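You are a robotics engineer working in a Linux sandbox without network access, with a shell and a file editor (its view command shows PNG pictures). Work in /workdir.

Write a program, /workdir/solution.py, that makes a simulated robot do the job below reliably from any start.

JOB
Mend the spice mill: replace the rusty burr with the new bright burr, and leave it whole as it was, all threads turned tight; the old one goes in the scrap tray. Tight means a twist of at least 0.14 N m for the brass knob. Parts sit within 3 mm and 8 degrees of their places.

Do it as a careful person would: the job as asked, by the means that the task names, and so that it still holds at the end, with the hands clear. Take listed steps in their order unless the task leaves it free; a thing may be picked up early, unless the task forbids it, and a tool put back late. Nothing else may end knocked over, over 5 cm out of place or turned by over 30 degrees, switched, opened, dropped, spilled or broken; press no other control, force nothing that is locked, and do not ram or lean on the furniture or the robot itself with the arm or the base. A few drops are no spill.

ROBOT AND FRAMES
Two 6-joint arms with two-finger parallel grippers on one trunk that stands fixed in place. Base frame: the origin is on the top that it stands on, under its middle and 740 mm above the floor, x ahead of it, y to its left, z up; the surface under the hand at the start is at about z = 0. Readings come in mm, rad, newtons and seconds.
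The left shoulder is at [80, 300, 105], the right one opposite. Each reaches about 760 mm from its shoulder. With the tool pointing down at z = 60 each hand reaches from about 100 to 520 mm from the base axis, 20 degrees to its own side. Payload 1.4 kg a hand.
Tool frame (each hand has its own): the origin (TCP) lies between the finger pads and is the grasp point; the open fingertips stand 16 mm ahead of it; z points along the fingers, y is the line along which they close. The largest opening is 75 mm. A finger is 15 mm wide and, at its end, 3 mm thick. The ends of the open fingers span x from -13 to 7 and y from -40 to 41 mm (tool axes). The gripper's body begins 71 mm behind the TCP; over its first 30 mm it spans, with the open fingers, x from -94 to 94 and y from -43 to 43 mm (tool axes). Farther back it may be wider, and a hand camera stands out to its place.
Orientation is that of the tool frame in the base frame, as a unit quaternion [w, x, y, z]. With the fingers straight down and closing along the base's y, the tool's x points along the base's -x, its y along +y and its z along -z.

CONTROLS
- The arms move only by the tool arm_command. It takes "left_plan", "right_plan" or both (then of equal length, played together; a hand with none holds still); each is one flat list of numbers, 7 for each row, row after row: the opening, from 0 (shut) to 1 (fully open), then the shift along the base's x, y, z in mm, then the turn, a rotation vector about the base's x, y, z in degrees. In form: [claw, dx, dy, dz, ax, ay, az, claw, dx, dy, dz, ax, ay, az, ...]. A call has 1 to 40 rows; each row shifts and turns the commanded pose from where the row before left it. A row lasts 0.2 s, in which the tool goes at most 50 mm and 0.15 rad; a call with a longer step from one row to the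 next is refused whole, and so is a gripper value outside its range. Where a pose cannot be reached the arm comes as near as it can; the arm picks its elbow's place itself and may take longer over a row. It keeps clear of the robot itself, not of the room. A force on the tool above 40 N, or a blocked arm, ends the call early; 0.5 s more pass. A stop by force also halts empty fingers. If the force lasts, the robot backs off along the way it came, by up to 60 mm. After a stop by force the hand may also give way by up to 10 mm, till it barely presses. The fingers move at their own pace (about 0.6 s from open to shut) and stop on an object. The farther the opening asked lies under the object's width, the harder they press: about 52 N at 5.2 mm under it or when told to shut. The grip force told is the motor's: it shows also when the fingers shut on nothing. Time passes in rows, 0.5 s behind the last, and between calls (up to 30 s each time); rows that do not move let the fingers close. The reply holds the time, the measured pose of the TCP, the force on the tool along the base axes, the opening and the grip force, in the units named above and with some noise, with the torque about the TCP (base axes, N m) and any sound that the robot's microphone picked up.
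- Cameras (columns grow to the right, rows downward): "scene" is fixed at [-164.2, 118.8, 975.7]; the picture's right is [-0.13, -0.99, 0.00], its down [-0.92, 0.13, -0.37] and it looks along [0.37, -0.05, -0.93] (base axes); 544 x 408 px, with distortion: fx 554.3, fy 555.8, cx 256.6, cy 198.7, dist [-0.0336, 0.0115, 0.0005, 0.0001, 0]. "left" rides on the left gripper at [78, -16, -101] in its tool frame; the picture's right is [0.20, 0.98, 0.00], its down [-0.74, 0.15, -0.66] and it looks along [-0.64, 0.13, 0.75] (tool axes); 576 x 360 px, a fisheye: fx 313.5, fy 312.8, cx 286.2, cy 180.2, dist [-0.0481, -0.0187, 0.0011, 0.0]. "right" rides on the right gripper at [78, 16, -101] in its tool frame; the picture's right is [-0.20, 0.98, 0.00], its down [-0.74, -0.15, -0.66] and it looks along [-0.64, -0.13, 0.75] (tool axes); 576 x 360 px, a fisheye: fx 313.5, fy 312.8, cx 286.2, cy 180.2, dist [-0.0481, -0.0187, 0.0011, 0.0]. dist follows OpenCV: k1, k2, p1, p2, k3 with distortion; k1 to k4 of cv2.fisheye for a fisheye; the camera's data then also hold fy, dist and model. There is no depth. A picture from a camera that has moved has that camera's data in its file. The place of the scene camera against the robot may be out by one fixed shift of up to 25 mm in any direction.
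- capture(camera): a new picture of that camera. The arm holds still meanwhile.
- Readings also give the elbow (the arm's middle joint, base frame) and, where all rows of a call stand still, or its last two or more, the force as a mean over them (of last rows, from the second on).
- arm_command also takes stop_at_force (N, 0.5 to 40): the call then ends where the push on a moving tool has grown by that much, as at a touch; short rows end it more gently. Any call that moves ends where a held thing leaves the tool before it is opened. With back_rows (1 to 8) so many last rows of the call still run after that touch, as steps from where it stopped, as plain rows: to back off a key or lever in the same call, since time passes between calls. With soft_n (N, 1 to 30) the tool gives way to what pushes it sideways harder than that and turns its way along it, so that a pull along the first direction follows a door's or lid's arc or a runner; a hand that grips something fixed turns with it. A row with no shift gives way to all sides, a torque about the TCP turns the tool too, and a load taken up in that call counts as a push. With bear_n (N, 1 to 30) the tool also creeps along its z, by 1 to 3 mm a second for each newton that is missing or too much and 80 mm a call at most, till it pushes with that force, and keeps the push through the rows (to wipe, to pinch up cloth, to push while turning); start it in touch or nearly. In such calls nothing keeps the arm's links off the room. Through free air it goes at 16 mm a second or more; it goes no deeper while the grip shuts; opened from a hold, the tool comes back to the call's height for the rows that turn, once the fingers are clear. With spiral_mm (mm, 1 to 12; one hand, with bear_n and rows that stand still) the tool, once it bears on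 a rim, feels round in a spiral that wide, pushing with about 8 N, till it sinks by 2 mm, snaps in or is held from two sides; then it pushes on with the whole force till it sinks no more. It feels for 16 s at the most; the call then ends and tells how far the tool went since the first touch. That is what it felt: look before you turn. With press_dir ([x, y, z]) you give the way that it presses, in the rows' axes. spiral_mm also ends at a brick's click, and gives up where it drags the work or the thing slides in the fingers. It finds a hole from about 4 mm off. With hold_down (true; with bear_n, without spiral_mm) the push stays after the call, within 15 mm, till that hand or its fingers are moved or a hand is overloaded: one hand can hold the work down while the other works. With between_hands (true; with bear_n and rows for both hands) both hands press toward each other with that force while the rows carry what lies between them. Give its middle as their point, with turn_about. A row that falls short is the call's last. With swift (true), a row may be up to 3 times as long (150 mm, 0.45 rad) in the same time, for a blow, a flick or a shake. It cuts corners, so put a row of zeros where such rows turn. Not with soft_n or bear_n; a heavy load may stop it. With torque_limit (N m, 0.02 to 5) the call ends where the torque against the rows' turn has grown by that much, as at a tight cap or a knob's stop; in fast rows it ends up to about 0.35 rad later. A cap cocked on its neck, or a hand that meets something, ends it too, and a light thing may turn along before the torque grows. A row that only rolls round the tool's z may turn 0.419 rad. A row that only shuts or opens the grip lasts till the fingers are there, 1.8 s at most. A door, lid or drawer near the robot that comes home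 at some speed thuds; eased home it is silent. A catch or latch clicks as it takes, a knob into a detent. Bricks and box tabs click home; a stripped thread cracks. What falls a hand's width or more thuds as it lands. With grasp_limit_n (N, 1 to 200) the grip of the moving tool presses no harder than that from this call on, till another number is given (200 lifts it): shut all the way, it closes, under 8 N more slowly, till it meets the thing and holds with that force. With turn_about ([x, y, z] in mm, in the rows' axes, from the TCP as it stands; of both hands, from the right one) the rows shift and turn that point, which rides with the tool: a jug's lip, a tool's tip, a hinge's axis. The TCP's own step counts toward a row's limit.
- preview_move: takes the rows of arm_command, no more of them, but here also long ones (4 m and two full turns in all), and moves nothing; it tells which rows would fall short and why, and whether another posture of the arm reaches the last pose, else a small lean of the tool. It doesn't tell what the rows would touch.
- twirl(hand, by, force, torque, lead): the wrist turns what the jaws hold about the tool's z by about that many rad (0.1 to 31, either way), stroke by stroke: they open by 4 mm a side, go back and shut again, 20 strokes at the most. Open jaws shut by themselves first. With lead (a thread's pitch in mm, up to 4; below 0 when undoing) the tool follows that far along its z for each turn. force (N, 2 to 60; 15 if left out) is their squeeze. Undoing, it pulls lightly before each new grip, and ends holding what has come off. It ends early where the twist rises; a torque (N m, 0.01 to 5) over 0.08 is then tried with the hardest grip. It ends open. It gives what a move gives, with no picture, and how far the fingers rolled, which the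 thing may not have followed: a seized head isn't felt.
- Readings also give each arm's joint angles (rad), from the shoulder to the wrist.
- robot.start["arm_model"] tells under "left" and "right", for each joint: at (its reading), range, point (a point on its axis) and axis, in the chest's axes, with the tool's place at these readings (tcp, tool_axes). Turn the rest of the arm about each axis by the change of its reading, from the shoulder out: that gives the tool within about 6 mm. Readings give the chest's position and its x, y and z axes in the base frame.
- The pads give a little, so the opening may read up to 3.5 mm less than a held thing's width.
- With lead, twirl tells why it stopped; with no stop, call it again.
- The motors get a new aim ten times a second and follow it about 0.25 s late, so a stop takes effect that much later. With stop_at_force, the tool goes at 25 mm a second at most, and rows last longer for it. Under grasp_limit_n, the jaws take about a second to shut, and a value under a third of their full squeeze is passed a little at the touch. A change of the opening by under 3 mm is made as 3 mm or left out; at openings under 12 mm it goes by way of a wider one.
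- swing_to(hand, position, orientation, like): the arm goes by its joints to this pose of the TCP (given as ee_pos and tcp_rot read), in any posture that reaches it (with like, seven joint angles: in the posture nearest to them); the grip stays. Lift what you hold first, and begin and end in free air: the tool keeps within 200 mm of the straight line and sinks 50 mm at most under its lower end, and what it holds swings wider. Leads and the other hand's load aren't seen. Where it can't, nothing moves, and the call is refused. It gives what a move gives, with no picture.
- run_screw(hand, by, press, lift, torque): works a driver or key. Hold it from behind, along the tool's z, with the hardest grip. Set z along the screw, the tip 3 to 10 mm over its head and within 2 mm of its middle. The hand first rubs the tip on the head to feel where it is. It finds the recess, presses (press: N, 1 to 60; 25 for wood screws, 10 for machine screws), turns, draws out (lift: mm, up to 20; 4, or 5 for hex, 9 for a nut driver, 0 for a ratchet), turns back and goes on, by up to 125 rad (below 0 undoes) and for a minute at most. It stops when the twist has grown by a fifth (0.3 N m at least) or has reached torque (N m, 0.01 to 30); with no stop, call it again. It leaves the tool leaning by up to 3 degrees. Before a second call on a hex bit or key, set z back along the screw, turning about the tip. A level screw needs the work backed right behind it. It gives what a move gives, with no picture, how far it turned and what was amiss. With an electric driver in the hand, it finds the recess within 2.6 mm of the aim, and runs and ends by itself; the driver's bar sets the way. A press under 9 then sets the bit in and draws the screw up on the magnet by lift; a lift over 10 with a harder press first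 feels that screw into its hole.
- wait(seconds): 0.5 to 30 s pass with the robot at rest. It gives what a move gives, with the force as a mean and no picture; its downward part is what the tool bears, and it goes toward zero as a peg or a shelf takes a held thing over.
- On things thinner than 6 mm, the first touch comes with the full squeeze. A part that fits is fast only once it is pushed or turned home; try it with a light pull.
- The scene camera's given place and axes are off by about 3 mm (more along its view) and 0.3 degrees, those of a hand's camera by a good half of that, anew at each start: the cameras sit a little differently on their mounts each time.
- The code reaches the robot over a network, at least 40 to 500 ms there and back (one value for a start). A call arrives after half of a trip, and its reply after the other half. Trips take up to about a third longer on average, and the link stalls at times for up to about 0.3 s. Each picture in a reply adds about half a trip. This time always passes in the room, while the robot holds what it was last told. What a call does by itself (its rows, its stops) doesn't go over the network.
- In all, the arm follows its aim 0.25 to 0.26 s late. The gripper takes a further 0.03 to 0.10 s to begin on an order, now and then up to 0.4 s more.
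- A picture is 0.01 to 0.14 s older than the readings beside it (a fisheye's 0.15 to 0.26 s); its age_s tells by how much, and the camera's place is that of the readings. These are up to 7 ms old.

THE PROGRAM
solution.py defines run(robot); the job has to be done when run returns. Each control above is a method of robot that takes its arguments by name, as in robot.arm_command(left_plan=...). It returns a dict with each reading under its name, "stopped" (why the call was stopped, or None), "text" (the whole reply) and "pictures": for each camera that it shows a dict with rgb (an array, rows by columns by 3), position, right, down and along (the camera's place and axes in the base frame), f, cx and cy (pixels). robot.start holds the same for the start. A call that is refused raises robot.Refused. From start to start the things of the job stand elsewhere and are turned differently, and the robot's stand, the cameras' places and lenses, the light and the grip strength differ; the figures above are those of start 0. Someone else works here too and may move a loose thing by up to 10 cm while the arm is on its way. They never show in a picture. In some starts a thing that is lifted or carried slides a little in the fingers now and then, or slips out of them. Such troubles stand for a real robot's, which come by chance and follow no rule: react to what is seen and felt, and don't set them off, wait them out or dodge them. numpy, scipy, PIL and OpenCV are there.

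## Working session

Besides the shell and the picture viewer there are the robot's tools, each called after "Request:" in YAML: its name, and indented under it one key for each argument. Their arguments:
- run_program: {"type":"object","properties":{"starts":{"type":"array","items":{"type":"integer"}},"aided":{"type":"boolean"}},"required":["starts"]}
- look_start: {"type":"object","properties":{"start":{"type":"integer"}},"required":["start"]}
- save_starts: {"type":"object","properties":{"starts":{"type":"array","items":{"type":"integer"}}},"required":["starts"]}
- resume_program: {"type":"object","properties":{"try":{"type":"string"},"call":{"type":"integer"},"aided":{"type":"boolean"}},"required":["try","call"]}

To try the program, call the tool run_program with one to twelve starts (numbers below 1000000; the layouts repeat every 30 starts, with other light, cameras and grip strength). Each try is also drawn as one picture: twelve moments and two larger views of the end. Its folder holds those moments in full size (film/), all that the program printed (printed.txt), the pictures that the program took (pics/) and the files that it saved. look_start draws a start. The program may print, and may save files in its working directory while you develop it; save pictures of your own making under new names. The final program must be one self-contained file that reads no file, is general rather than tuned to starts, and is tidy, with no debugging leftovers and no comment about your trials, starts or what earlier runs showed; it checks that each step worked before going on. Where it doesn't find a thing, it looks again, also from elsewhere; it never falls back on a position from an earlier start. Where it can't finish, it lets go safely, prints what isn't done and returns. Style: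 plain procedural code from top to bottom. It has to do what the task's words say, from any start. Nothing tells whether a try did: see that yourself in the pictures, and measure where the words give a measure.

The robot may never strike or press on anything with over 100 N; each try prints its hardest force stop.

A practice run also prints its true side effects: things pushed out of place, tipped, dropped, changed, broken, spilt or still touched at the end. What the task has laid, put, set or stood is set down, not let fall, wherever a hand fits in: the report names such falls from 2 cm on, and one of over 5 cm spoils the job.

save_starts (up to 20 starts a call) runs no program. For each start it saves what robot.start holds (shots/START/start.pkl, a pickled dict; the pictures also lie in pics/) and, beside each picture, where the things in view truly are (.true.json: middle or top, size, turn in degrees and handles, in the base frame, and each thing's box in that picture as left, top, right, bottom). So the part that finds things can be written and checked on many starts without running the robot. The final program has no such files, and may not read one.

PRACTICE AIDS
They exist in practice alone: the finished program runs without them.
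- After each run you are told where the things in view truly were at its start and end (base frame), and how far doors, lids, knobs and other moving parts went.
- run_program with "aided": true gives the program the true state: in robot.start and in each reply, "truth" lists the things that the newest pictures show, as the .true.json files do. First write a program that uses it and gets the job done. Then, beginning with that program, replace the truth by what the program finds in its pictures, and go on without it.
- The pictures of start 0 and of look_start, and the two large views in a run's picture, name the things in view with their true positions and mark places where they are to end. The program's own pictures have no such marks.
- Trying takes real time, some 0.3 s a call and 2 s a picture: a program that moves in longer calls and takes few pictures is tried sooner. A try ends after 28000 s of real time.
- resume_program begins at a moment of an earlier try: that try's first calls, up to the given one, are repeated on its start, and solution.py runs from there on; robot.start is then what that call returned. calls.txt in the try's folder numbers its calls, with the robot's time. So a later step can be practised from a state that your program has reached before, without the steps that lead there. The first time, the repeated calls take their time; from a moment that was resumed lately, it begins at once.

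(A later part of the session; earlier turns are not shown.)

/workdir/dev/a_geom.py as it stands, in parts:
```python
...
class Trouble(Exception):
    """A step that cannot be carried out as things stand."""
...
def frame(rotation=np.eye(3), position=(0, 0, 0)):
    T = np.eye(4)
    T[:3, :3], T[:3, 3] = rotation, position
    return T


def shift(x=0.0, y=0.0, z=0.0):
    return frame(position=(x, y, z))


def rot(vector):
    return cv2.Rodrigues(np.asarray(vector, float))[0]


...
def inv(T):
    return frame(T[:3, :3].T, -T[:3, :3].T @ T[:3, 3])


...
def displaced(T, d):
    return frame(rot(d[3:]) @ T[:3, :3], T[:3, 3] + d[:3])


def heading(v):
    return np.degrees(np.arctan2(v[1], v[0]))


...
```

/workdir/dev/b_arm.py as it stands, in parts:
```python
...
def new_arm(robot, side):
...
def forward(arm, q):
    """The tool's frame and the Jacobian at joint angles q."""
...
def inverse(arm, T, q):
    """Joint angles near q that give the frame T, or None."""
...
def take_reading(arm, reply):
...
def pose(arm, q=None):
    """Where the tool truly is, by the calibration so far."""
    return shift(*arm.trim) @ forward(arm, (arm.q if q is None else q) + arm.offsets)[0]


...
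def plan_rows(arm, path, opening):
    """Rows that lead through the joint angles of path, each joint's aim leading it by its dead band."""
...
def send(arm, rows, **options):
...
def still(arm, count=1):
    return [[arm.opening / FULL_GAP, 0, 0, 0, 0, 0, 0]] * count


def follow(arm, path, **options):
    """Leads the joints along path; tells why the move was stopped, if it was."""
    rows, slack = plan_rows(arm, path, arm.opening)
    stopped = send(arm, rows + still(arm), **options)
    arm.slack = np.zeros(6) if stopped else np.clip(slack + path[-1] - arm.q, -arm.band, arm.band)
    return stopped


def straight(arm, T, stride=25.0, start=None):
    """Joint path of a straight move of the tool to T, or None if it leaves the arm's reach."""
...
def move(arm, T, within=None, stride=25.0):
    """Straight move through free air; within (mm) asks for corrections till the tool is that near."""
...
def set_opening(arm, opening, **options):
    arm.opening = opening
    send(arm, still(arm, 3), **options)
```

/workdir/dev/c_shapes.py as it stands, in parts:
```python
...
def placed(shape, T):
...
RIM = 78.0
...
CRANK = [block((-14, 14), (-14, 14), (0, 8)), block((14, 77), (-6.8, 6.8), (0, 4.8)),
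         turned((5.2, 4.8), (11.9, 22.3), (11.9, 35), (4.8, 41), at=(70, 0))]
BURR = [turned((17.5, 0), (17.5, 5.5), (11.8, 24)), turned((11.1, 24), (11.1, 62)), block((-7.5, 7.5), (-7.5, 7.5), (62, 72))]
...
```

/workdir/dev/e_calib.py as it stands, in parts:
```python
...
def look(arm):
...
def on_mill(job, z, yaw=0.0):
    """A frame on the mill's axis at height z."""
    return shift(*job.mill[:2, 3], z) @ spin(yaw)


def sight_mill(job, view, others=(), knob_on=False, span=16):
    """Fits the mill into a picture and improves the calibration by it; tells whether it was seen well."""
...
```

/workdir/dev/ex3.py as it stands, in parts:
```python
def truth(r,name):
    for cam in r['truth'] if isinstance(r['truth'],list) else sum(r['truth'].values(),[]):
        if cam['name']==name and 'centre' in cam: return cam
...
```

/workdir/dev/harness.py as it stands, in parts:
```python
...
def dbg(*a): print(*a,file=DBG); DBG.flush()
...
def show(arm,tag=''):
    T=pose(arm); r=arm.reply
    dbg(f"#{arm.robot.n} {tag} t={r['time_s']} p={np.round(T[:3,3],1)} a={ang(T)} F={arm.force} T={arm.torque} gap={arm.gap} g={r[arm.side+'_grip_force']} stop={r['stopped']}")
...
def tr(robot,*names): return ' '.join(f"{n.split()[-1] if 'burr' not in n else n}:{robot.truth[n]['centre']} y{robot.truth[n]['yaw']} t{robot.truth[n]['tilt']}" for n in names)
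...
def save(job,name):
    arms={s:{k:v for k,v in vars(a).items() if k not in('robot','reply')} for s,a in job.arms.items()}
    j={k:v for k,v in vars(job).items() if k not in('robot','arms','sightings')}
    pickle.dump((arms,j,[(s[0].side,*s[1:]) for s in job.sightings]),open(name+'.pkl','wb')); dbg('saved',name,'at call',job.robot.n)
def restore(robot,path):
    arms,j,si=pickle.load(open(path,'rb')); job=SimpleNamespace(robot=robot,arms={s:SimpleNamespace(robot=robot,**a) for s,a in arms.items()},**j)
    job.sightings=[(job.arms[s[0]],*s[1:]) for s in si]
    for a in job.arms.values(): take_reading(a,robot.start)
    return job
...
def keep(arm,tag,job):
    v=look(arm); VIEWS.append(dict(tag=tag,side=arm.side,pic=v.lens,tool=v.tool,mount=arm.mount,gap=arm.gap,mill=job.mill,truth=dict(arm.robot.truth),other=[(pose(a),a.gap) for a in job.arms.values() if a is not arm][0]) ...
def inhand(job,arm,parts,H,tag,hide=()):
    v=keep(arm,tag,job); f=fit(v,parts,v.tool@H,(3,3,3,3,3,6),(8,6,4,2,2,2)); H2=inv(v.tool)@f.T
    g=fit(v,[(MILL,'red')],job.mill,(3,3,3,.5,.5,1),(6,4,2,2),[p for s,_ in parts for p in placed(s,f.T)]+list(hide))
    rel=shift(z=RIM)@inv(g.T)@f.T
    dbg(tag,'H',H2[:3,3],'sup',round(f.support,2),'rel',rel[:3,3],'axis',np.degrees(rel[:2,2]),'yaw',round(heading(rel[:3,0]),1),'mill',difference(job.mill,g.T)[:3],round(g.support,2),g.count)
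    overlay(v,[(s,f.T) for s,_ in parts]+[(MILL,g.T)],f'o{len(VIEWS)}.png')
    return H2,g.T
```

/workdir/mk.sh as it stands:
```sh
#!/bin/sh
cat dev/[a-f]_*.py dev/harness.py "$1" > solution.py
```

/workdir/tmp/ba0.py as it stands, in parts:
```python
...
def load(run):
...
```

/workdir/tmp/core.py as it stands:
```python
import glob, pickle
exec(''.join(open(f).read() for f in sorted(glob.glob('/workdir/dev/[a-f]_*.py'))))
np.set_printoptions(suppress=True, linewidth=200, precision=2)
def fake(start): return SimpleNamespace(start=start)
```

```bash
cd /workdir && cat > tmp/cmd.py <<'E'
exec(open('tmp/core.py').read())
import sys
s,L=pickle.load(open(sys.argv[1]+'/log.pkl','rb'))
c=None
for i,(n,kw,r) in enumerate(L[:int(sys.argv[3])]):
    if n!='arm_command' or 'left_plan' not in kw: continue
    R=np.array(kw['left_plan']).reshape(-1,7); m=np.array(r['left_ee_pos'])
    c=m.copy() if c is None else c+R[:,1:4].sum(0)
    if i>=int(sys.argv[2]): print(i+1,'sum',R[:,1:4].sum(0),'meas',m,'cum-meas',c-m,'F',r['left_ft_force'],[l[:150] for l in r['text'].split('\n') if not l.startswith(('left','right','chest','time_s'))])
E
python3 tmp/cmd.py runs/013_start4 4 64
```

```text
5 sum [ 3.27  0.9  -0.86] meas [240.4  20.  195.5] cum-meas [-1.67  0.14  5.62] F [-0.2, -2.6, 0.9] []
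6 sum [ -0.46  -0.48 -14.96] meas [239.9  18.2 176.7] cum-meas [-1.63  1.46  9.46] F [3.6, -4.2, 0.0] []
7 sum [  5.31   3.85 -61.24] meas [240.5  19.9 114.9] cum-meas [ 3.08  3.6  10.02] F [1.8, -5.0, 1.0] []
8 sum [ -3.91  -2.43 -13.99] meas [240.5  19.2 107.3] cum-meas [-0.84  1.88  3.63] F [0.5, -1.1, 1.7] []
9 sum [-0.18 -0.22 -3.88] meas [240.2  18.2 107.4] cum-meas [-0.72  2.66 -0.35] F [1.9, -1.7, 1.5] []
10 sum [ 3.59  3.15 -7.01] meas [241.   19.1 107.2] cum-meas [ 2.07  4.91 -7.16] F [-0.7, -1.3, 8.4] []
11 sum [ 0.18 -0.29  5.69] meas [241.1  19.1 107.3] cum-meas [ 2.16  4.62 -1.57] F [-2.3, -1.1, 4.7] []
12 sum [0. 0. 0.] meas [241.5  19.  107.3] cum-meas [ 1.76  4.72 -1.57] F [-1.1, -0.7, 2.1] []
13 sum [-16.29  15.41  58.78] meas [231.1  36.2 160.3] cum-meas [-4.13  2.93  4.21] F [-1.4, 3.8, -3.3] []
15 sum [ 96.71 268.41 -38.57] meas [333.8 306.3 122.3] cum-meas [-10.12   1.24   3.64] F [5.4, -1.0, 1.2] []
16 sum [  3.37  -1.57 -79.07] meas [328.6 303.6  48.1] cum-meas [-1.55  2.37 -1.23] F [2.0, 0.3, 1.3] []
17 sum [9.84 4.91 2.43] meas [332.1 306.   46.2] cum-meas [4.79 4.88 3.1 ] F [-4.4, 0.5, -0.8] []
18 sum [ 0.98 -8.76  2.02] meas [333.5 303.3  46.7] cum-meas [ 4.37 -1.18  4.62] F [-3.5, 2.3, -1.8] []
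19 sum [0.44 4.8  1.45] meas [335.2 304.4  47.8] cum-meas [3.11 2.52 4.97] F [-3.9, -0.3, -1.2] []
21 sum [-10.27  -7.67 -31.51] meas [331.3 300.   24.8] cum-meas [-3.26 -0.75 -3.54] F [0.3, 0.8, 1.5] []
22 sum [4.51 5.7  4.53] meas [336.7 300.6  24.6] cum-meas [-4.15  4.35  1.19] F [4.5, -0.8, 0.9] []
23 sum [-7.29  1.9   0.88] meas [335.4 301.8  24. ] cum-meas [-10.14   5.05   2.67] F [2.7, -1.4, 0.5] []
24 sum [-1.09  1.79  1.01] meas [332.6 303.8  23.1] cum-meas [-8.43  4.84  4.58] F [1.7, -1.1, -0.5] []
25 sum [11.64 -4.76  6.86] meas [334.4 302.5  24.4] cum-meas [ 1.41  1.38 10.15] F [-1.4, 0.8, -2.7] []
26 sum [ -6.54   3.07 -18.85] meas [334.1 303.7  18.4] cum-meas [-4.84  3.26 -2.71] F [0.6, -0.9, 1.1] []
27 sum [ 0.17 -3.14 -0.1 ] meas [333.9 301.9  17.9] cum-meas [-4.46  1.92 -2.31] F [0.7, 0.0, 2.8] []
28 sum [2.42 2.74 3.68] meas [333.4 303.8  18. ] cum-meas [-1.54  2.76  1.27] F [-4.1, -0.6, 0.4] []
29 sum [ 3.78 -4.2  -2.88] meas [333.6 301.9  16.6] cum-meas [ 2.03  0.46 -0.22] F [-3.6, 1.5, 0.3] []
30 sum [0. 0. 0.] meas [334.4 302.3  16.5] cum-meas [ 1.23  0.06 -0.12] F [-3.5, 0.8, 1.0] []
31 sum [-3.79  0.39 32.55] meas [330.8 302.7  35.1] cum-meas [ 1.04  0.05 13.83] F [-0.9, -0.6, -3.4] []
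33 sum [ 0.69  3.62 95.86] meas [336.2 303.9 131.2] cum-meas [-3.67  2.47 13.59] F [-0.5, -1.8, -3.1] []
34 sum [ -97.47 -259.32   43.38] meas [237.3  45.3 182.2] cum-meas [-2.24  1.75  5.97] F [-2.1, 4.9, -4.2] []
35 sum [  0.22 -19.57 -31.02] meas [239.   27.  150.8] cum-meas [-3.72  0.48  6.35] F [-1.9, 4.0, -4.3] []
36 sum [-3.86 -2.86 -6.82] meas [237.6  25.5 150.5] cum-meas [-6.18 -0.88 -0.17] F [-0.6, 2.6, -1.6] []
37 sum [0.67 2.48 0.77] meas [237.6  25.5 150.5] cum-meas [-5.51  1.61  0.6 ] F [1.2, -0.9, 0.2] []
39 sum [  1.75  -0.31 -11.74] meas [237.1  26.1 139.4] cum-meas [-3.26  0.69 -0.03] F [1.5, -1.9, 1.0] []
40 sum [0.55 0.63 1.37] meas [238.7  24.9 138.9] cum-meas [-4.3   2.52  1.84] F [1.6, -3.8, 1.3] []
41 sum [-1.1   1.65 -2.68] meas [237.   26.8 135.8] cum-meas [-3.7   2.27  2.26] F [1.1, -4.0, 1.5] []
42 sum [-0.59 -1.46  6.42] meas [236.5  26.8 136. ] cum-meas [-3.79  0.81  8.47] F [0.2, 2.4, -2.9] []
43 sum [ 0.92 -1.22  2.88] meas [237.2  25.4 137.5] cum-meas [-3.57  0.99  9.85] F [-0.8, 1.9, -3.8] []
45 sum [  1.7    0.99 -13.85] meas [238.7  23.9 133.7] cum-meas [-3.37  3.48 -0.2 ] F [2.1, -3.0, 3.5] []
46 sum [-1.02  2.31 -5.91] meas [238.7  24.1 133.2] cum-meas [-4.39  5.59 -5.61] F [1.1, -4.3, 7.6] []
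47 sum [ -2.08   1.91 -16.6 ] meas [238.4  24.5 132.7] cum-meas [ -6.17   7.1  -21.71] F [1.2, -4.8, 15.3] []
49 sum [0 0 0] meas [238.5  24.8 132.8] cum-meas [ -6.27   6.8  -21.81] F [-1.6, -0.1, 6.6] ['the left tool went since the first touch: [0.0, 0.3, -0.2]']
51 sum [ 0.06 -0.1   8.2 ] meas [238.2  25.3 133.1] cum-meas [ -5.91   6.19 -13.91] F [-3.4, 3.8, 1.3] []
52 sum [3.58 2.39 0.27] meas [238.6  25.6 133. ] cum-meas [ -2.74   8.28 -13.53] F [-4.0, 3.4, 1.2] []
53 sum [-3.41 -0.6   7.34] meas [237.   26.7 132.3] cum-meas [-4.55  6.58 -5.49] F [-2.6, 4.3, -1.0] []
54 sum [ 5.25 -4.27  4.69] meas [238.5  26.5 132.6] cum-meas [-0.8   2.51 -1.1 ] F [0.1, 1.6, -2.0] []
55 sum [-2.24  1.    5.19] meas [237.9  25.9 133.2] cum-meas [-2.43  4.1   3.49] F [-0.2, -0.1, -2.2] []
56 sum [2.7  1.28 3.92] meas [238.7  26.6 135.4] cum-meas [-0.53  4.68  5.21] F [1.6, -3.1, -0.9] []
57 sum [-4.5   5.05  4.  ] meas [237.5  27.9 138.3] cum-meas [-3.83  8.43  6.31] F [1.3, -1.4, -1.5] []
58 sum [ 4.26 -4.76 -3.59] meas [238.4  27.2 138.2] cum-meas [-0.47  4.37  2.82] F [1.2, -2.8, -1.6] []
60 sum [-3.03  3.74 -9.06] meas [236.9  29.  134. ] cum-meas [-2.    6.31 -2.04] F [3.4, -4.6, 3.7] []
61 sum [ 3.21 -1.36 -6.59] meas [237.6  29.4 133.6] cum-meas [ 0.51  4.55 -8.24] F [0.8, -5.5, 4.9] []
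62 sum [  0.18  -3.3  -12.52] meas [237.6  29.1 132.7] cum-meas [  0.69   1.56 -19.85] F [0.7, -3.3, 10.8] []
64 sum [0 0 0] meas [235.4  27.7 133.2] cum-meas [  2.89   2.96 -20.35] F [1.7, -1.0, 7.9] ['the left tool went since the first touch: [-0.1, -0.1, 0.0]']
```

```bash
cd /workdir && cat >> dev/b_arm.py <<'E'


def press(arm, poses, stride=2.0):
    """Leads the tool through poses that may lie beyond what it touches; the soft joints give the push."""
    path = [arm.q]
    for T in poses:
        part = straight(arm, T, stride, path[-1])
        if part is None:
            raise Trouble(f"a place is out of the {arm.side} arm's reach")
        path += part
    rows, slack = plan_rows(arm, path[1:], arm.opening)
    stopped = send(arm, rows + still(arm))
    arm.slack = np.zeros(6) if stopped else slack + path[-1] - arm.q
    return stopped
E
cat > dev/ex11.py <<'E'
def main(robot):
    job=restore(robot,'/workdir/runs/013_start4/s5.pkl'); arm=job.arms['left']; H=job.H
    C=[(CRANK[:2],'black'),(CRANK[2:],None)]; hide=placed(BURR,on_mill(job,42))
    def foot(): T=shift(z=RIM)@inv(job.mill)@pose(arm)@H; return np.r_[T[:3,3],heading(T[:3,0])]
    v=look(arm); dbg(sight_mill(job,v,hide+placed(CRANK,v.tool@H)),arm.trim)
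    rng=np.random.default_rng(1)
    for k in range(10):
        e=rng.uniform(-1.3,1.3,2); a=rng.uniform(-1,1)*(3 if k<5 else 10); y=robot.truth['rusty burr']['yaw']+a; s=1 if k%2 else -1
        def go(d,z,t): return on_mill(job,z,y)@shift(d+e[0],s*d+e[1])@frame(rot(np.radians([-s*t,t,0])))@inv(H)
        move(arm,go(2,120,6),.8); dbg('--- try',e,round(a,1),s,'foot',foot(),tr(robot,'rusty burr','mill crank'))
        if k<3:
            for p in ([go(2,107,6)],[go(2,107,6),go(-6,105,6)],[go(-6,105,6),go(-2,98,3),go(0,98,0)]): press(arm,p); show(arm,f'foot {foot()}')
        else:
            press(arm,[go(2,107,6),go(-6,105,6),go(-2,98,3),go(0,98,0)]); show(arm,f'foot {foot()}')
        H2,_=inhand(job,arm,C,H,'down',hide); dbg(tr(robot,'rusty burr','mill crank'))
        follow(arm,straight(arm,shift(z=121-foot()[2])@pose(arm),4))
    e=np.zeros(2); y=robot.truth['rusty burr']['yaw']; move(arm,go(2,120,6),.8); press(arm,[go(2,107,6),go(-6,105,6),go(-2,98,3),go(0,98,0)]); show(arm,f'foot {foot()}')
    y=-90; press(arm,[go(0,103,0)]);  show(arm,f'foot {foot()}'); set_opening(arm,42); move(arm,shift(z=40)@pose(arm),stride=8); keep(arm,'crank on',job);  dbg(tr(robot,'rusty burr','mill crank')); save(job,'s6')
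E
sh mk.sh dev/ex11.py
```

```text
(no output)
```

Request:
resume_program:
  try: "013_start4"
  call: 267
  aided: true

```text
start 4: the program ran to its end; ended at 510 s after 14 calls; force stops 0; side effects: none; picture: runs/014_start4/film.png
truly, at the start (base frame, mm): bright burr middle [207.0, 135.0, 36.0], turned -97.0 degrees; mill crank middle [235.0, -5.0, 123.0], turned -90.0 degrees; brass knob middle [235.0, 30.0, 124.0], turned -90.0 degrees; rusty burr middle [235.0, 30.0, 78.0], turned -90.0 degrees; scrap tray top [185.0, -91.0, 4.0], turned -140.0 degrees; mill leaflet middle [562.0, 23.0, 133.0], turned -78.0 degrees; scrap tray middle [185.0, -91.0, 13.0], turned -140.0 degrees
truly, at the end (base frame, mm): bright burr middle [207.0, 135.0, 36.0], turned -97.0 degrees; mill crank middle [349.0, 169.0, 15.0], turned 18.0 degrees; brass knob middle [342.0, 202.0, 10.0], turned -164.0 degrees; rusty burr middle [236.0, 30.0, 78.0], turned -88.0 degrees; scrap tray top [185.0, -91.0, 4.0], turned -140.0 degrees; scrap tray middle [185.0, -91.0, 13.0], turned -140.0 degrees; mill leaflet middle [562.0, 23.0, 133.0], turned -78.0 degrees
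Traceback (most recent call last):
  File "solution.py", line 599, in run
    try: main(tap)
         ~~~~^^^^^
  File "solution.py", line 651, in main
    move(arm,go(2,120,6),.8); dbg('--- try',e,round(a,1),s,'foot',foot(),tr(robot,'rusty burr','mill crank'))
    ~~~~^^^^^^^^^^^^^^^^^^^^
  File "solution.py", line 226, in move
    raise Trouble(f"a place is out of the {arm.side} arm's reach")
<run_path>.Trouble: a place is out of the left arm's reach
```

```bash
cd /workdir; sed -n '228,232p;265,269p' runs/013_start4/calls.txt | cut -c1-150; cut -c1-220 runs/014_start4/dbg.txt | sed 's/ gap=.*stop=None//'
```

```text
228 427.2 s capture
229 427.4 s capture
230 427.7 s capture
231 428.0 s capture
232 429.2 s arm_command
265 480.9 s arm_command
266 482.5 s arm_command
267 482.7 s capture
268 483.9 s arm_command
269 485.5 s arm_command
True [ 0.8  -0.08  0.28]
--- try [0.03 1.17] -2.1 -1 foot [ -0.27  -3.17 124.86 -89.5 ] rusty burr:[236.0, 30.0, 78.0] y-88.0 t0 crank:[349.0, 169.0, 15.0] y18.0 t79
#10 foot [  0.98  -1.78 121.45 -89.02] t=498.6 p=[232.1  25.9 137.9] a=[-89.2  -3.9   6.4] F=[ 0.3 -4.3 30.6] T=[-0.05  0.17  0.04]
#11 foot [  1.6   -1.23 123.08 -90.43] t=502.3 p=[232.8  27.  139.5] a=[-90.6  -2.2   6.3] F=[-3.1 -7.1 30.3] T=[-0.01  0.09  0.12]
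#12 foot [  1.07  -2.09 119.67 -90.9 ] t=508.5 p=[233.7  27.6 136.1] a=[-91.    2.8   1.3] F=[ 0.2 -3.7 30.7] T=[0.13 0.02 0.14]
down H [-2.62  0.5  16.12] sup 0.16 rel [  1.99  -3.51 126.46] axis [-2.85  2.22] yaw -90.7 mill [-1.1   1.47 -6.74] 0.81 245
rusty burr:[236.0, 30.0, 78.0] y-88.0 t0 crank:[349.0, 169.0, 15.0] y18.0 t79
Traceback (most recent call last):
  File "solution.py", line 599, in run
    try: main(tap)
         ~~~~^^^^^
  File "solution.py", line 651, in main
    move(arm,go(2,120,6),.8); dbg('--- try',e,round(a,1),s,'foot',foot(),tr(robot,'rusty burr','mill crank'))
    ~~~~^^^^^^^^^^^^^^^^^^^^
  File "solution.py", line 226, in move
    raise Trouble(f"a place is out of the {arm.side} arm's reach")
<run_path>.Trouble: a place is out of the left arm's reach
```

```bash
cd /workdir && ls runs/014_start4 runs/014_start4/pics | head -50; sed -n '255,272p' runs/014_start4/calls.txt | cut -c1-200; sed -n '255,268p' runs/013_start4/calls.txt | cut -c1-200; cat runs/014_start4/printed.txt | head; python3 - <<'E'
import pickle
s,L=pickle.load(open('/workdir/runs/014_start4/log.pkl','rb'))
print(s['text'][:900]); print(s.keys())
E
```

```text
runs/014_start4:
calls.txt
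dbg.txt
film
film.png
log.pkl
o1.png
pics
printed.txt
solution.py
views.pkl

runs/014_start4/pics:
310_left.json
310_left.png
311_left.json
311_left.png
324_left.json
324_left.png
255 464.9 s arm_command
256 466.5 s arm_command
257 468.1 s arm_command
258 469.8 s arm_command
259 471.6 s arm_command
260 473.1 s arm_command
261 473.2 s capture
262 475.2 s arm_command
263 478.2 s arm_command
264 479.4 s arm_command
265 481.1 s arm_command
266 482.7 s arm_command
267 482.9 s capture
268 483.1 s capture
269 484.5 s arm_command
270 486.2 s arm_command
271 487.8 s arm_command
272 489.4 s arm_command
255 464.9 s arm_command
256 466.5 s arm_command
257 468.1 s arm_command
258 469.8 s arm_command
259 471.6 s arm_command
260 473.1 s arm_command
261 473.2 s capture
262 475.0 s arm_command
263 478.0 s arm_command
264 479.3 s arm_command
265 480.9 s arm_command
266 482.5 s arm_command
267 482.7 s capture
268 483.9 s arm_command
Traceback (most recent call last):
  File "solution.py", line 599, in run
    try: main(tap)
         ~~~~^^^^^
  File "solution.py", line 651, in main
    move(arm,go(2,120,6),.8); dbg('--- try',e,round(a,1),s,'foot',foot(),tr(robot,'rusty burr','mill crank'))
    ~~~~^^^^^^^^^^^^^^^^^^^^
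  File "solution.py", line 226, in move
    raise Trouble(f"a place is out of the {arm.side} arm's reach")
<run_path>.Trouble: a place is out of the left arm's reach
taken
dict_keys(['stopped', 'text', 'time_s', 'left_ee_pos', 'left_tcp_rot', 'left_ft_force', 'left_wrist_torque', 'left_finger_gap', 'left_grip_force', 'left_joint angles', 'left_elbow', 'right_ee_pos', 'right_tcp_rot', 'right_ft_force', 'right_wrist_torque', 'right_finger_gap', 'right_grip_force', 'right_joint angles', 'right_elbow', 'chest position', 'chest axes', 'taken', 'truth', 'pictures', 'arm_model'])
```

View /workdir/runs/014_start4/film.png

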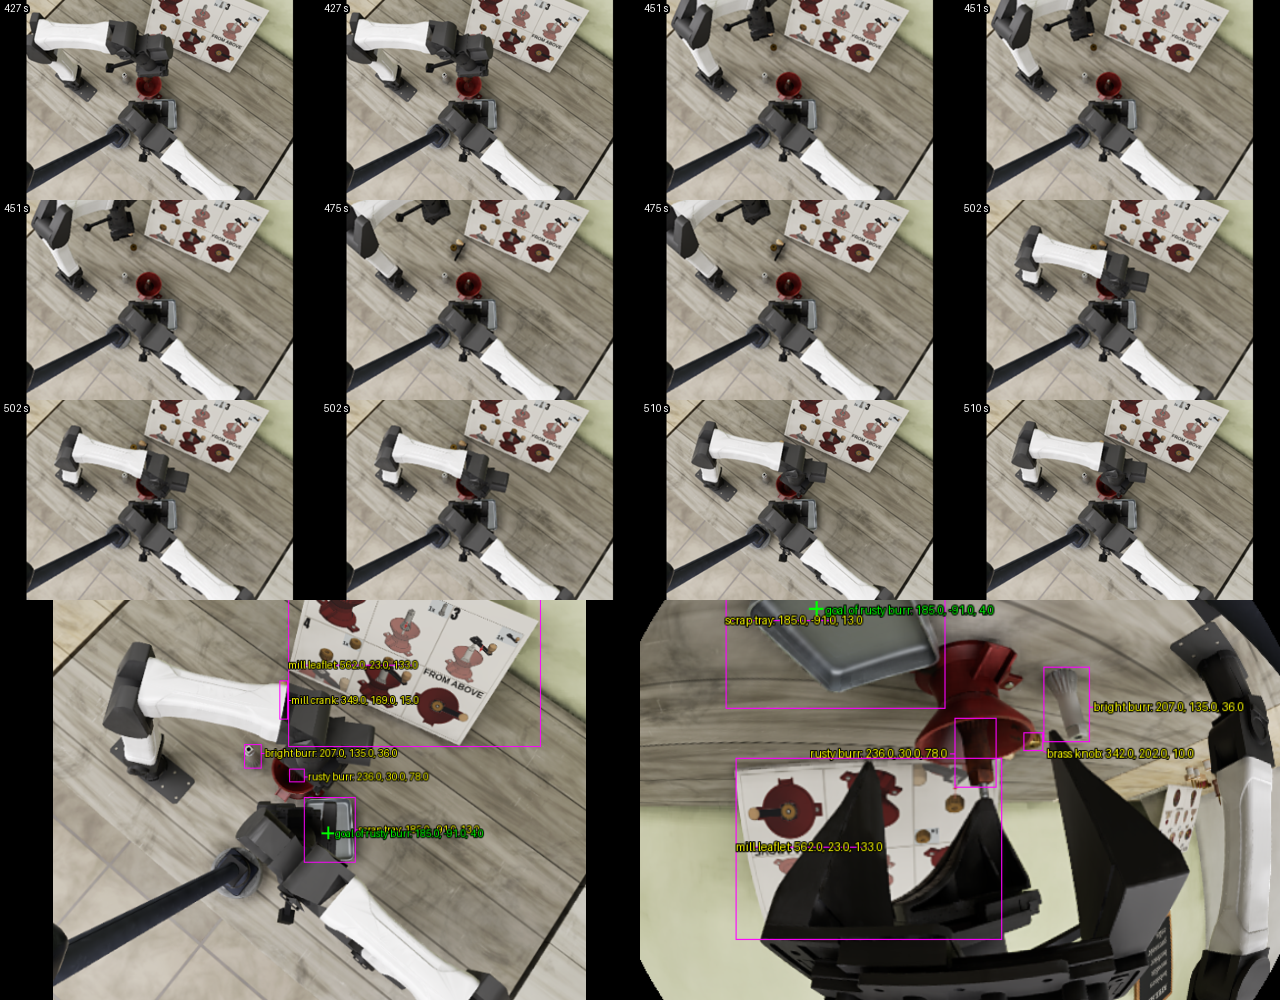

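```bash
cd /workdir && sed -i 's/^    v=look(arm); dbg(sight_mill/    assert arm.gap>20\n    v=look(arm); dbg(sight_mill/' dev/ex11.py && sh mk.sh dev/ex11.py
```

```text
(no output)
```

Request:
resume_program:
  try: "013_start4"
  call: 266
  aided: true

```text
start 4: the program ran to its end; ended at 498 s after 8 calls; force stops 0; side effects: sm crank is still touched; picture: runs/015_start4/film.png
truly, at the start (base frame, mm): bright burr middle [207.0, 135.0, 36.0], turned -97.0 degrees; mill crank middle [235.0, -5.0, 123.0], turned -90.0 degrees; brass knob middle [235.0, 30.0, 124.0], turned -90.0 degrees; rusty burr middle [235.0, 30.0, 78.0], turned -90.0 degrees; scrap tray top [185.0, -91.0, 4.0], turned -140.0 degrees; mill leaflet middle [562.0, 23.0, 133.0], turned -78.0 degrees; scrap tray middle [185.0, -91.0, 13.0], turned -140.0 degrees
truly, at the end (base frame, mm): bright burr middle [207.0, 135.0, 36.0], turned -97.0 degrees; mill crank middle [232.0, -3.0, 138.0], turned -91.0 degrees; brass knob middle [342.0, 203.0, 10.0], turned -162.0 degrees; rusty burr middle [236.0, 30.0, 78.0], turned -88.0 degrees; scrap tray top [185.0, -91.0, 4.0], turned -140.0 degrees; scrap tray middle [185.0, -91.0, 13.0], turned -140.0 degrees; mill leaflet middle [562.0, 23.0, 133.0], turned -78.0 degrees
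Traceback (most recent call last):
  File "solution.py", line 599, in run
    try: main(tap)
         ~~~~^^^^^
  File "solution.py", line 652, in main
    move(arm,go(2,120,6),.8); dbg('--- try',e,round(a,1),s,'foot',foot(),tr(robot,'rusty burr','mill crank'))
    ~~~~^^^^^^^^^^^^^^^^^^^^
  File "solution.py", line 226, in move
    raise Trouble(f"a place is out of the {arm.side} arm's reach")
<run_path>.Trouble: a place is out of the left arm's reach
```

```bash
cd /workdir; cut -c1-220 runs/015_start4/dbg.txt | sed 's/ gap=.*stop=None//'
```

```text
True [ 0.9   0.06 -0.12]
--- try [0.03 1.17] -2.1 -1 foot [ -0.95  -1.15 119.76 -89.34] rusty burr:[236.0, 30.0, 78.0] y-88.0 t0 crank:[230.0, -7.0, 136.0] y-89.0 t10
#4 foot [ -1.43  -1.09 113.45 -89.44] t=488.1 p=[230.1  26.2 129.9] a=[-89.6  -4.5   5.6] F=[ 1.9 -4.9 11. ] T=[ 0.03  0.04 -0.02]
#5 foot [  0.38   0.19 113.6  -90.01] t=490.9 p=[232.   27.8 130.1] a=[-90.2  -3.2   5.5] F=[-2.9 -6.5  8.5] T=[ 0.06 -0.04  0.05]
#6 foot [ -0.43  -0.74 112.82 -90.1 ] t=496.4 p=[232.6  28.6 129.3] a=[-90.2   2.6   0.4] F=[-0.6 -3.1 11.7] T=[-0.06 -0.17  0.07]
down H [-1.77  0.31 17.53] sup 0.85 rel [ -2.1   -1.14 112.26] axis [-1.33  0.8 ] yaw -89.6 mill [ 1.61  0.29 -1.05] 0.83 269
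rusty burr:[236.0, 30.0, 78.0] y-88.0 t0 crank:[232.0, -4.0, 134.0] y-90.0 t1
Traceback (most recent call last):
  File "solution.py", line 599, in run
    try: main(tap)
         ~~~~^^^^^
  File "solution.py", line 652, in main
    move(arm,go(2,120,6),.8); dbg('--- try',e,round(a,1),s,'foot',foot(),tr(robot,'rusty burr','mill crank'))
    ~~~~^^^^^^^^^^^^^^^^^^^^
  File "solution.py", line 226, in move
    raise Trouble(f"a place is out of the {arm.side} arm's reach")
<run_path>.Trouble: a place is out of the left arm's reach
```

```bash
cd /workdir && cat > dev/ex11.py <<'E'
def main(robot):
    job=restore(robot,'/workdir/runs/013_start4/s5.pkl'); arm=job.arms['left']; H=job.H
    C=[(CRANK[:2],'black'),(CRANK[2:],None)]; hide=placed(BURR,on_mill(job,42))
    def foot(): T=shift(z=RIM)@inv(job.mill)@pose(arm)@H; return np.r_[T[:3,3],heading(T[:3,0])]
    assert arm.gap>20
    v=look(arm); dbg(sight_mill(job,v,hide+placed(CRANK,v.tool@H)),arm.trim)
    rng=np.random.default_rng(1); sx=sy=-1
    for k in range(12):
        e=rng.uniform(-1,1,2); a=rng.uniform(-1,1)*(3 if k<6 else 8); y=robot.truth['rusty burr']['yaw']+a; t=6 if k%2 else 9
        def go(d,z,t): return on_mill(job,z,y)@shift(sx*d+e[0],sy*d+e[1])@frame(rot(np.radians([-sy*t,sx*t,0])))@inv(H)
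        move(arm,go(2.3,121,t),.8); dbg('--- try',e,round(a,1),t,'foot',foot(),tr(robot,'rusty burr','mill crank'))
        if k<4:
            press(arm,[go(2.3,111,t)]); show(arm,f'foot {foot()}')
            press(arm,[go(2.3,111,t),go(-10,110,t)]); show(arm,f'foot {foot()}')
            press(arm,[go(-10,110,t),go(-8,102,4)]); show(arm,f'foot {foot()}')
            press(arm,[go(-8,102,4),go(0,98,0)]); show(arm,f'foot {foot()}')
        else:
            press(arm,[go(2.3,111,t),go(-10,110,t),go(-8,102,4),go(0,98,0)]); show(arm,f'foot {foot()}')
        look(arm); dbg(tr(robot,'rusty burr','mill crank'))
        follow(arm,straight(arm,shift(z=121-foot()[2])@pose(arm),4))
    e=np.zeros(2); y=robot.truth['rusty burr']['yaw']; move(arm,go(2.3,121,t),.8); press(arm,[go(2.3,111,t),go(-10,110,t),go(-8,102,4),go(0,98,0)]); show(arm,f'foot {foot()}')
    y=-90; press(arm,[go(0,103,0)]);  show(arm,f'foot {foot()}'); set_opening(arm,42); move(arm,shift(z=30)@pose(arm),stride=8); keep(arm,'crank on',job);  dbg(tr(robot,'rusty burr','mill crank')); save(job,'s6')
E
sh mk.sh dev/ex11.py
```

```text
(no output)
```

Request:
resume_program:
  try: "013_start4"
  call: 266
  aided: true

```text
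start 4: the program ran to its end; ended at 737 s after 123 calls; force stops 0; side effects: none; picture: runs/016_start4/film.png
truly, at the start (base frame, mm): bright burr middle [207.0, 135.0, 36.0], turned -97.0 degrees; mill crank middle [235.0, -5.0, 123.0], turned -90.0 degrees; brass knob middle [235.0, 30.0, 124.0], turned -90.0 degrees; rusty burr middle [235.0, 30.0, 78.0], turned -90.0 degrees; scrap tray top [185.0, -91.0, 4.0], turned -140.0 degrees; mill leaflet middle [562.0, 23.0, 133.0], turned -78.0 degrees; scrap tray middle [185.0, -91.0, 13.0], turned -140.0 degrees
truly, at the end (base frame, mm): bright burr middle [207.0, 135.0, 36.0], turned -97.0 degrees; mill crank middle [237.0, -5.0, 123.0], turned -88.0 degrees; brass knob middle [342.0, 203.0, 10.0], turned -162.0 degrees; rusty burr middle [236.0, 30.0, 78.0], turned -88.0 degrees; scrap tray top [185.0, -91.0, 4.0], turned -140.0 degrees; scrap tray middle [185.0, -91.0, 13.0], turned -140.0 degrees; mill leaflet middle [562.0, 23.0, 133.0], turned -78.0 degrees
```

```bash
cd /workdir; cut -c1-220 runs/016_start4/dbg.txt | sed 's/ gap=.*stop=None//'
```

```text
True [0.93 0.16 0.02]
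--- try [0.02 0.9 ] -2.1 9 foot [ -1.09   1.87 120.97 -90.27] rusty burr:[236.0, 30.0, 78.0] y-88.0 t0 crank:[229.0, 2.0, 144.0] y-90.0 t11
#6 foot [ -1.02   1.2  114.08 -90.26] t=491.1 p=[229.6  32.9 129.8] a=[-90.5  10.9   8.9] F=[ 2.8 -4.2  3.3] T=[ 0.07  0.06 -0.04]
#7 foot [  3.4   -1.75 111.23 -90.34] t=494.1 p=[234.4  29.5 127.2] a=[-90.6   9.2   7.5] F=[-4.   6.2 -4. ] T=[0.01 0.   0.04]
#8 foot [  3.02  -1.93 106.05 -89.79] t=498.7 p=[235.3  28.1 122.4] a=[-89.9   4.9   2.8] F=[-3.9  5.1 -3. ] T=[ 0.01 -0.03  0.1 ]
#9 foot [  1.49  -0.4  104.08 -89.93] t=502.6 p=[234.5  28.9 120.5] a=[-90.    2.2   0.5] F=[-3.9  4.9 -3.1] T=[-0.02 -0.07  0.09]
rusty burr:[236.0, 30.0, 78.0] y-90.0 t0 crank:[235.0, -4.0, 124.0] y-90.0 t1
--- try [ 0.9  -0.38] -0.5 6 foot [ -3.09   1.49 120.58 -90.34] rusty burr:[236.0, 30.0, 78.0] y-90.0 t0 crank:[230.0, 1.0, 143.0] y-90.0 t7
#15 foot [ -2.34   1.3  113.88 -90.04] t=511.0 p=[229.2  32.1 130. ] a=[-90.2   7.6   5.8] F=[ 1.4 -4.1  4.5] T=[ 0.09  0.03 -0.08]
#16 foot [  3.25  -1.98 111.25 -90.08] t=514.0 p=[235.   28.4 127.5] a=[-90.3   6.1   4.9] F=[-4.7  5.5 -4.1] T=[ 0.  -0.1  0.1]
#17 foot [  2.58  -2.23 104.42 -90.11] t=517.1 p=[234.8  27.7 120.8] a=[-90.2   4.6   3.1] F=[-3.7  5.3 -4.5] T=[-0.02 -0.05  0.07]
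#18 foot [  1.52  -1.29 103.85 -90.18] t=520.9 p=[234.4  28.1 120.3] a=[-90.3   2.6   0.9] F=[-3.9  4.1 -3.2] T=[-0.03 -0.06  0.06]
rusty burr:[235.0, 30.0, 78.0] y-90.0 t0 crank:[235.0, -5.0, 124.0] y-90.0 t1
--- try [ 0.66 -0.18] 0.3 9 foot [ -1.77   1.21 121.18 -89.66] rusty burr:[235.0, 30.0, 78.0] y-90.0 t0 crank:[229.0, 2.0, 145.0] y-90.0 t11
#24 foot [ -2.36  -0.88 113.48 -90.01] t=529.5 p=[228.2  30.9 129.2] a=[-90.3  10.9   8.9] F=[ 0.1 -0.7  5.4] T=[ 0.03  0.07 -0.03]
#25 foot [  2.91  -2.51 110.42 -89.89] t=532.6 p=[233.9  28.6 126.4] a=[-90.1   8.8   7.4] F=[-3.2  5.8 -2.8] T=[ 0.   -0.05  0.03]
#26 foot [  2.68  -2.45 104.93 -89.28] t=537.2 p=[234.9  27.3 121.3] a=[-89.4   4.    2.9] F=[-4.2  5.  -1.8] T=[-0.02 -0.08  0.1 ]
#27 foot [  1.83  -1.36 104.02 -89.35] t=541.1 p=[234.9  27.9 120.5] a=[-89.4   2.    0.2] F=[-3.2  4.6 -0.9] T=[-0.03 -0.09  0.03]
rusty burr:[235.0, 29.0, 78.0] y-89.0 t0 crank:[236.0, -5.0, 124.0] y-89.0 t1
--- try [-0.94  0.51] 0.2 6 foot [ -1.48   2.25 121.41 -88.41] rusty burr:[235.0, 29.0, 78.0] y-89.0 t0 crank:[231.0, 1.0, 144.0] y-88.0 t7
#36 foot [ -1.47   1.48 114.11 -88.69] t=554.8 p=[229.9  32.4 130.2] a=[-88.9   8.1   5.8] F=[ 3.1 -5.5  3.7] T=[0.11 0.04 0.07]
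#37 foot [  6.18  -4.31 115.45 -89.22] t=557.8 p=[237.6  26.4 131.6] a=[-89.4   7.6   5.6] F=[-3.6  4.8 -3. ] T=[ 0.02 -0.03  0.07]
#38 foot [  6.07  -4.9  114.79 -88.71] t=560.6 p=[237.8  25.6 131. ] a=[-88.9   6.8   4.5] F=[-3.9  4.2  1.1] T=[0.01 0.03 0.09]
#39 foot [  3.62  -2.07 113.61 -89.01] t=564.9 p=[236.1  27.7 130. ] a=[-89.1   4.    1.9] F=[-2.   2.9  1. ] T=[ 0.03 -0.02  0.05]
rusty burr:[235.0, 30.0, 78.0] y-90.0 t0 crank:[238.0, -5.0, 135.0] y-89.0 t2
--- try [-0.34  0.58] -1.2 9 foot [  1.21  -4.47 115.85 -91.61] rusty burr:[235.0, 30.0, 78.0] y-90.0 t0 crank:[231.0, -4.0, 140.0] y-91.0 t10
#50 foot [  1.37  -4.3  112.9  -90.75] t=586.6 p=[234.3  25.5 129.3] a=[-90.8   4.    0.5] F=[-4.5  3.   6. ] T=[0.06 0.01 0.06]
rusty burr:[235.0, 30.0, 78.0] y-90.0 t0 crank:[234.0, -7.0, 134.0] y-91.0 t0
--- try [-0.09 -0.73] -0.6 6 foot [ -2.43   1.96 120.39 -90.34] rusty burr:[235.0, 30.0, 78.0] y-91.0 t0 crank:[230.0, 1.0, 142.0] y-90.0 t6
#58 foot [  3.81  -3.51 113.61 -90.54] t=602.6 p=[236.4  26.3 130. ] a=[-90.6   4.1   1.6] F=[-1.9  3.1  2.3] T=[-0.02 -0.02  0.1 ]
rusty burr:[235.0, 30.0, 78.0] y-91.0 t0 crank:[237.0, -7.0, 135.0] y-90.0 t1
--- try [-0.59 -0.48] 4.0 9 foot [ -3.52   3.26 124.02 -87.04] rusty burr:[235.0, 30.0, 78.0] y-91.0 t0 crank:[228.0, 3.0, 148.0] y-87.0 t10
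#69 foot [  1.37  -4.53 110.43 -86.7 ] t=625.4 p=[234.1  25.  126.8] a=[-86.8   3.4   0.6] F=[-4.8  3.1 11. ] T=[0.06 0.08 0.1 ]
rusty burr:[235.0, 30.0, 78.0] y-91.0 t0 crank:[237.0, -9.0, 130.0] y-86.0 t7
--- try [-0.44 -0.03] 7.7 6 foot [ -1.23   2.14 120.86 -82.7 ] rusty burr:[235.0, 30.0, 78.0] y-90.0 t0 crank:[234.0, -1.0, 140.0] y-82.0 t6
#78 foot [  1.32  -2.33 111.46 -82.82] t=642.5 p=[233.8  27.4 127.9] a=[-82.9   4.    1.1] F=[-2.6  1.7  1.5] T=[ 0.04 -0.03  0.08]
rusty burr:[235.0, 30.0, 78.0] y-90.0 t0 crank:[239.0, -7.0, 130.0] y-83.0 t6
--- try [0.92 0.45] 0.7 9 foot [ -1.31   1.39 120.87 -88.23] rusty burr:[236.0, 30.0, 78.0] y-89.0 t0 crank:[230.0, 0.0, 142.0] y-87.0 t8
#83 foot [  1.58  -1.56 105.8  -87.91] t=655.5 p=[234.4  27.8 122.2] a=[-88.    2.7   0.8] F=[-2.4  3.9 -3.2] T=[-0.15 -0.07  0.05]
rusty burr:[235.0, 30.0, 78.0] y-88.0 t1 crank:[237.0, -6.0, 123.0] y-88.0 t7
--- try [-0.45 -0.68] 7.5 6 foot [ -3.19   0.95 120.5  -80.43] rusty burr:[235.0, 30.0, 78.0] y-88.0 t0 crank:[235.0, -1.0, 140.0] y-79.0 t6
#91 foot [  4.03  -0.33 113.13 -80.15] t=671.8 p=[236.2  29.2 129.5] a=[-80.3   3.8   1.9] F=[-2.3  2.9  2.7] T=[-0.04 -0.03  0.09]
rusty burr:[235.0, 30.0, 78.0] y-88.0 t0 crank:[244.0, -5.0, 132.0] y-80.0 t6
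--- try [ 0.03 -0.77] 2.0 9 foot [ -3.3    1.15 123.32 -86.33] rusty burr:[235.0, 30.0, 78.0] y-88.0 t0 crank:[230.0, 0.0, 146.0] y-85.0 t9
#102 foot [  1.5   -1.36 102.66 -85.54] t=694.8 p=[234.4  27.5 119.2] a=[-85.6   0.9   0.4] F=[-3.1  3.7  6. ] T=[-0.18 -0.07  0.06]
rusty burr:[236.0, 30.0, 78.0] y-85.0 t0 crank:[238.0, -6.0, 123.0] y-85.0 t5
--- try [0.55 0.23] 6.7 6 foot [ -1.83   1.66 121.53 -77.75] rusty burr:[234.0, 30.0, 78.0] y-80.0 t0 crank:[236.0, 1.0, 145.0] y-77.0 t6
#108 foot [  5.91  -3.05 112.47 -78.13] t=708.4 p=[238.   26.6 128.8] a=[-78.2   4.3   1.6] F=[-2.2  3.8  0.9] T=[ 0.05 -0.02  0.03]
rusty burr:[234.0, 30.0, 78.0] y-80.0 t0 crank:[246.0, -6.0, 135.0] y-78.0 t2
#119 foot [  1.92  -1.78 100.71 -79.87] t=729.6 p=[234.5  27.3 117.2] a=[-80.    2.    0.8] F=[-3.4  4.3  4.3] T=[-0.08 -0.08  0.11]
#120 foot [  0.71  -2.69 101.23 -89.11] t=733.8 p=[233.8  26.4 117.7] a=[-89.2   1.5   0. ] F=[-3.1  5.8  1.5] T=[-0.04 -0.04  0.13]
rusty burr:[236.0, 30.0, 78.0] y-88.0 t0 crank:[237.0, -5.0, 123.0] y-88.0 t4
saved s6 at call 123
```

```bash
cd /workdir && cat > tmp/kp.py <<'E'
exec(open('tmp/core.py').read())
import sys
for run in sys.argv[1:]:
  s,L=pickle.load(open(run+'/log.pkl','rb'))
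  for side in ('left','right'):
    arm=new_arm(fake(s),side); aim=forward(arm,arm.q)[0]; D=[];W=[];Q=[]; last=arm.q
    for n,kw,r in L:
        if n=='capture': continue
        if n!='arm_command' or r['stopped'] or 'bear_n' in kw: break
        if side+'_plan' not in kw: continue
        for row in np.array(kw[side+'_plan']).reshape(-1,7): aim=displaced(aim,np.r_[row[1:4],np.radians(row[4:])])
        take_reading(arm,r); qa=inverse(arm,aim,arm.q)
        if qa is None: continue
        J=forward(arm,arm.q)[1]; W.append(J.T@np.r_[arm.force/1000,arm.torque]); D.append(qa-arm.q); Q.append(arm.q-last); last=arm.q
    if len(D)<20: continue
    D,W,Q=np.array(D),np.array(W),np.array(Q); print(run,side,len(D))
    for j in range(6):
        a=np.polyfit(D[:,j],W[:,j],1); up=Q[:,j]>.01; dn=Q[:,j]<-.01
        print(' j',j,'kp',round(-a[0],1),'res',round(np.std(W[:,j]-np.polyval(a,D[:,j])),3),'| tau up/dn',np.round([np.median(W[up,j]),np.median(W[dn,j])],2),'sd',np.round([np.std(W[up,j]),np.std(W[dn,j])],2),'| d up/dn',np.round([np.median(D[up,j])*1e3,np.median(D[dn,j])*1e3],1),'sd',np.round([np.std(D[up,j])*1e3,np.std(D[dn,j])*1e3],1))
E
ls runs; python3 tmp/kp.py runs/011_start4 runs/016_start4 runs/007_start4 $(ls -d runs/*start9 runs/*start16 runs/*start20) 2>&1 | cut -c1-170
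```

```text
002_start1
004_start4
005_start4
006_start16
006_start20
006_start4
007_start4
008_start16
008_start4
008_start9
009_start4
010_start4
011_start4
012_start4
013_start4
014_start4
015_start4
016_start4
runs/011_start4 left 190
 j 0 kp 1.6 res 0.287 | tau up/dn [-0.13  0.46] sd [0.23 0.25] | d up/dn [11.8 -2.9] sd [44.5 47.7]
 j 1 kp -4.2 res 0.895 | tau up/dn [ 1.05 -0.31] sd [1.04 0.45] | d up/dn [-20.6 -30.9] sd [23.7 29.5]
 j 2 kp 13.0 res 1.291 | tau up/dn [-1.38  1.83] sd [0.62 1.38] | d up/dn [45.2  6.3] sd [34.8 40.8]
 j 3 kp -8.0 res 0.743 | tau up/dn [ 0.36 -0.95] sd [0.74 0.54] | d up/dn [ 13.5 -24.7] sd [18.2 14.9]
 j 4 kp 1.5 res 0.166 | tau up/dn [-0.06  0.16] sd [0.19 0.16] | d up/dn [ 13.8 -10.8] sd [10.1  6.2]
 j 5 kp 0.2 res 0.114 | tau up/dn [-0.12 -0.04] sd [0.11 0.14] | d up/dn [ 20.1 -28.5] sd [281.1 303.7]
runs/016_start4 left 109
 j 0 kp 15.2 res 0.251 | tau up/dn [-0.14  0.06] sd [0.22 0.24] | d up/dn [  6.4 -12.6] sd [3.7 3.4]
 j 1 kp 27.9 res 1.156 | tau up/dn [ 0.13 -0.42] sd [1.21 0.32] | d up/dn [ 12.4 -27.4] sd [13.8  7.3]
 j 2 kp 63.5 res 0.819 | tau up/dn [-1.57  1.75] sd [0.34 0.98] | d up/dn [ 19.1 -11.4] sd [ 9.3 17.9]
 j 3 kp -6.9 res 0.942 | tau up/dn [ 1.22 -1.07] sd [0.4 0.4] | d up/dn [  8.5 -17.8] sd [16.9  7.9]
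 j 4 kp -3.8 res 0.13 | tau up/dn [ 0.11 -0.15] sd [0.11 0.11] | d up/dn [ 24.3 -13.2] sd [4.7 6.4]
 j 5 kp 8.4 res 0.101 | tau up/dn [-0.19  0.18] sd [0.04 0.1 ] | d up/dn [ 12.6 -20.2] sd [3.6 5. ]
runs/007_start4 left 66
 j 0 kp 33.0 res 0.185 | tau up/dn [-0.32  0.28] sd [0.12 0.08] | d up/dn [ 6.5 -7.4] sd [1.9 3.3]
 j 1 kp -20.8 res 0.466 | tau up/dn [ 0.73 -0.38] sd [0.11 0.38] | d up/dn [ 11.6 -10.6] sd [2.6 3.9]
 j 2 kp 64.9 res 0.683 | tau up/dn [-1.19  1.82] sd [0.62 0.22] | d up/dn [ 10.4 -17.7] sd [9.3 4. ]
 j 3 kp -6.6 res 0.763 | tau up/dn [ 0.95 -0.12] sd [0.47 0.58] | d up/dn [ 12.5 -14.8] sd [5.2 5.3]
 j 4 kp -6.0 res 0.148 | tau up/dn [ 0.17 -0.1 ] sd [0.09 0.14] | d up/dn [ 13.5 -12.7] sd [1.9 6.7]
 j 5 kp 5.7 res 0.061 | tau up/dn [-0.12  0.12] sd [0.07 0.04] | d up/dn [ 14.1 -16.6] sd [2.8 2.9]
Traceback (most recent call last):
  File "/workdir/tmp/kp.py", line 7, in <module>
    for n,kw,r in L:
        ^^^^^^
ValueError: not enough values to unpack (expected 3, got 2)
```

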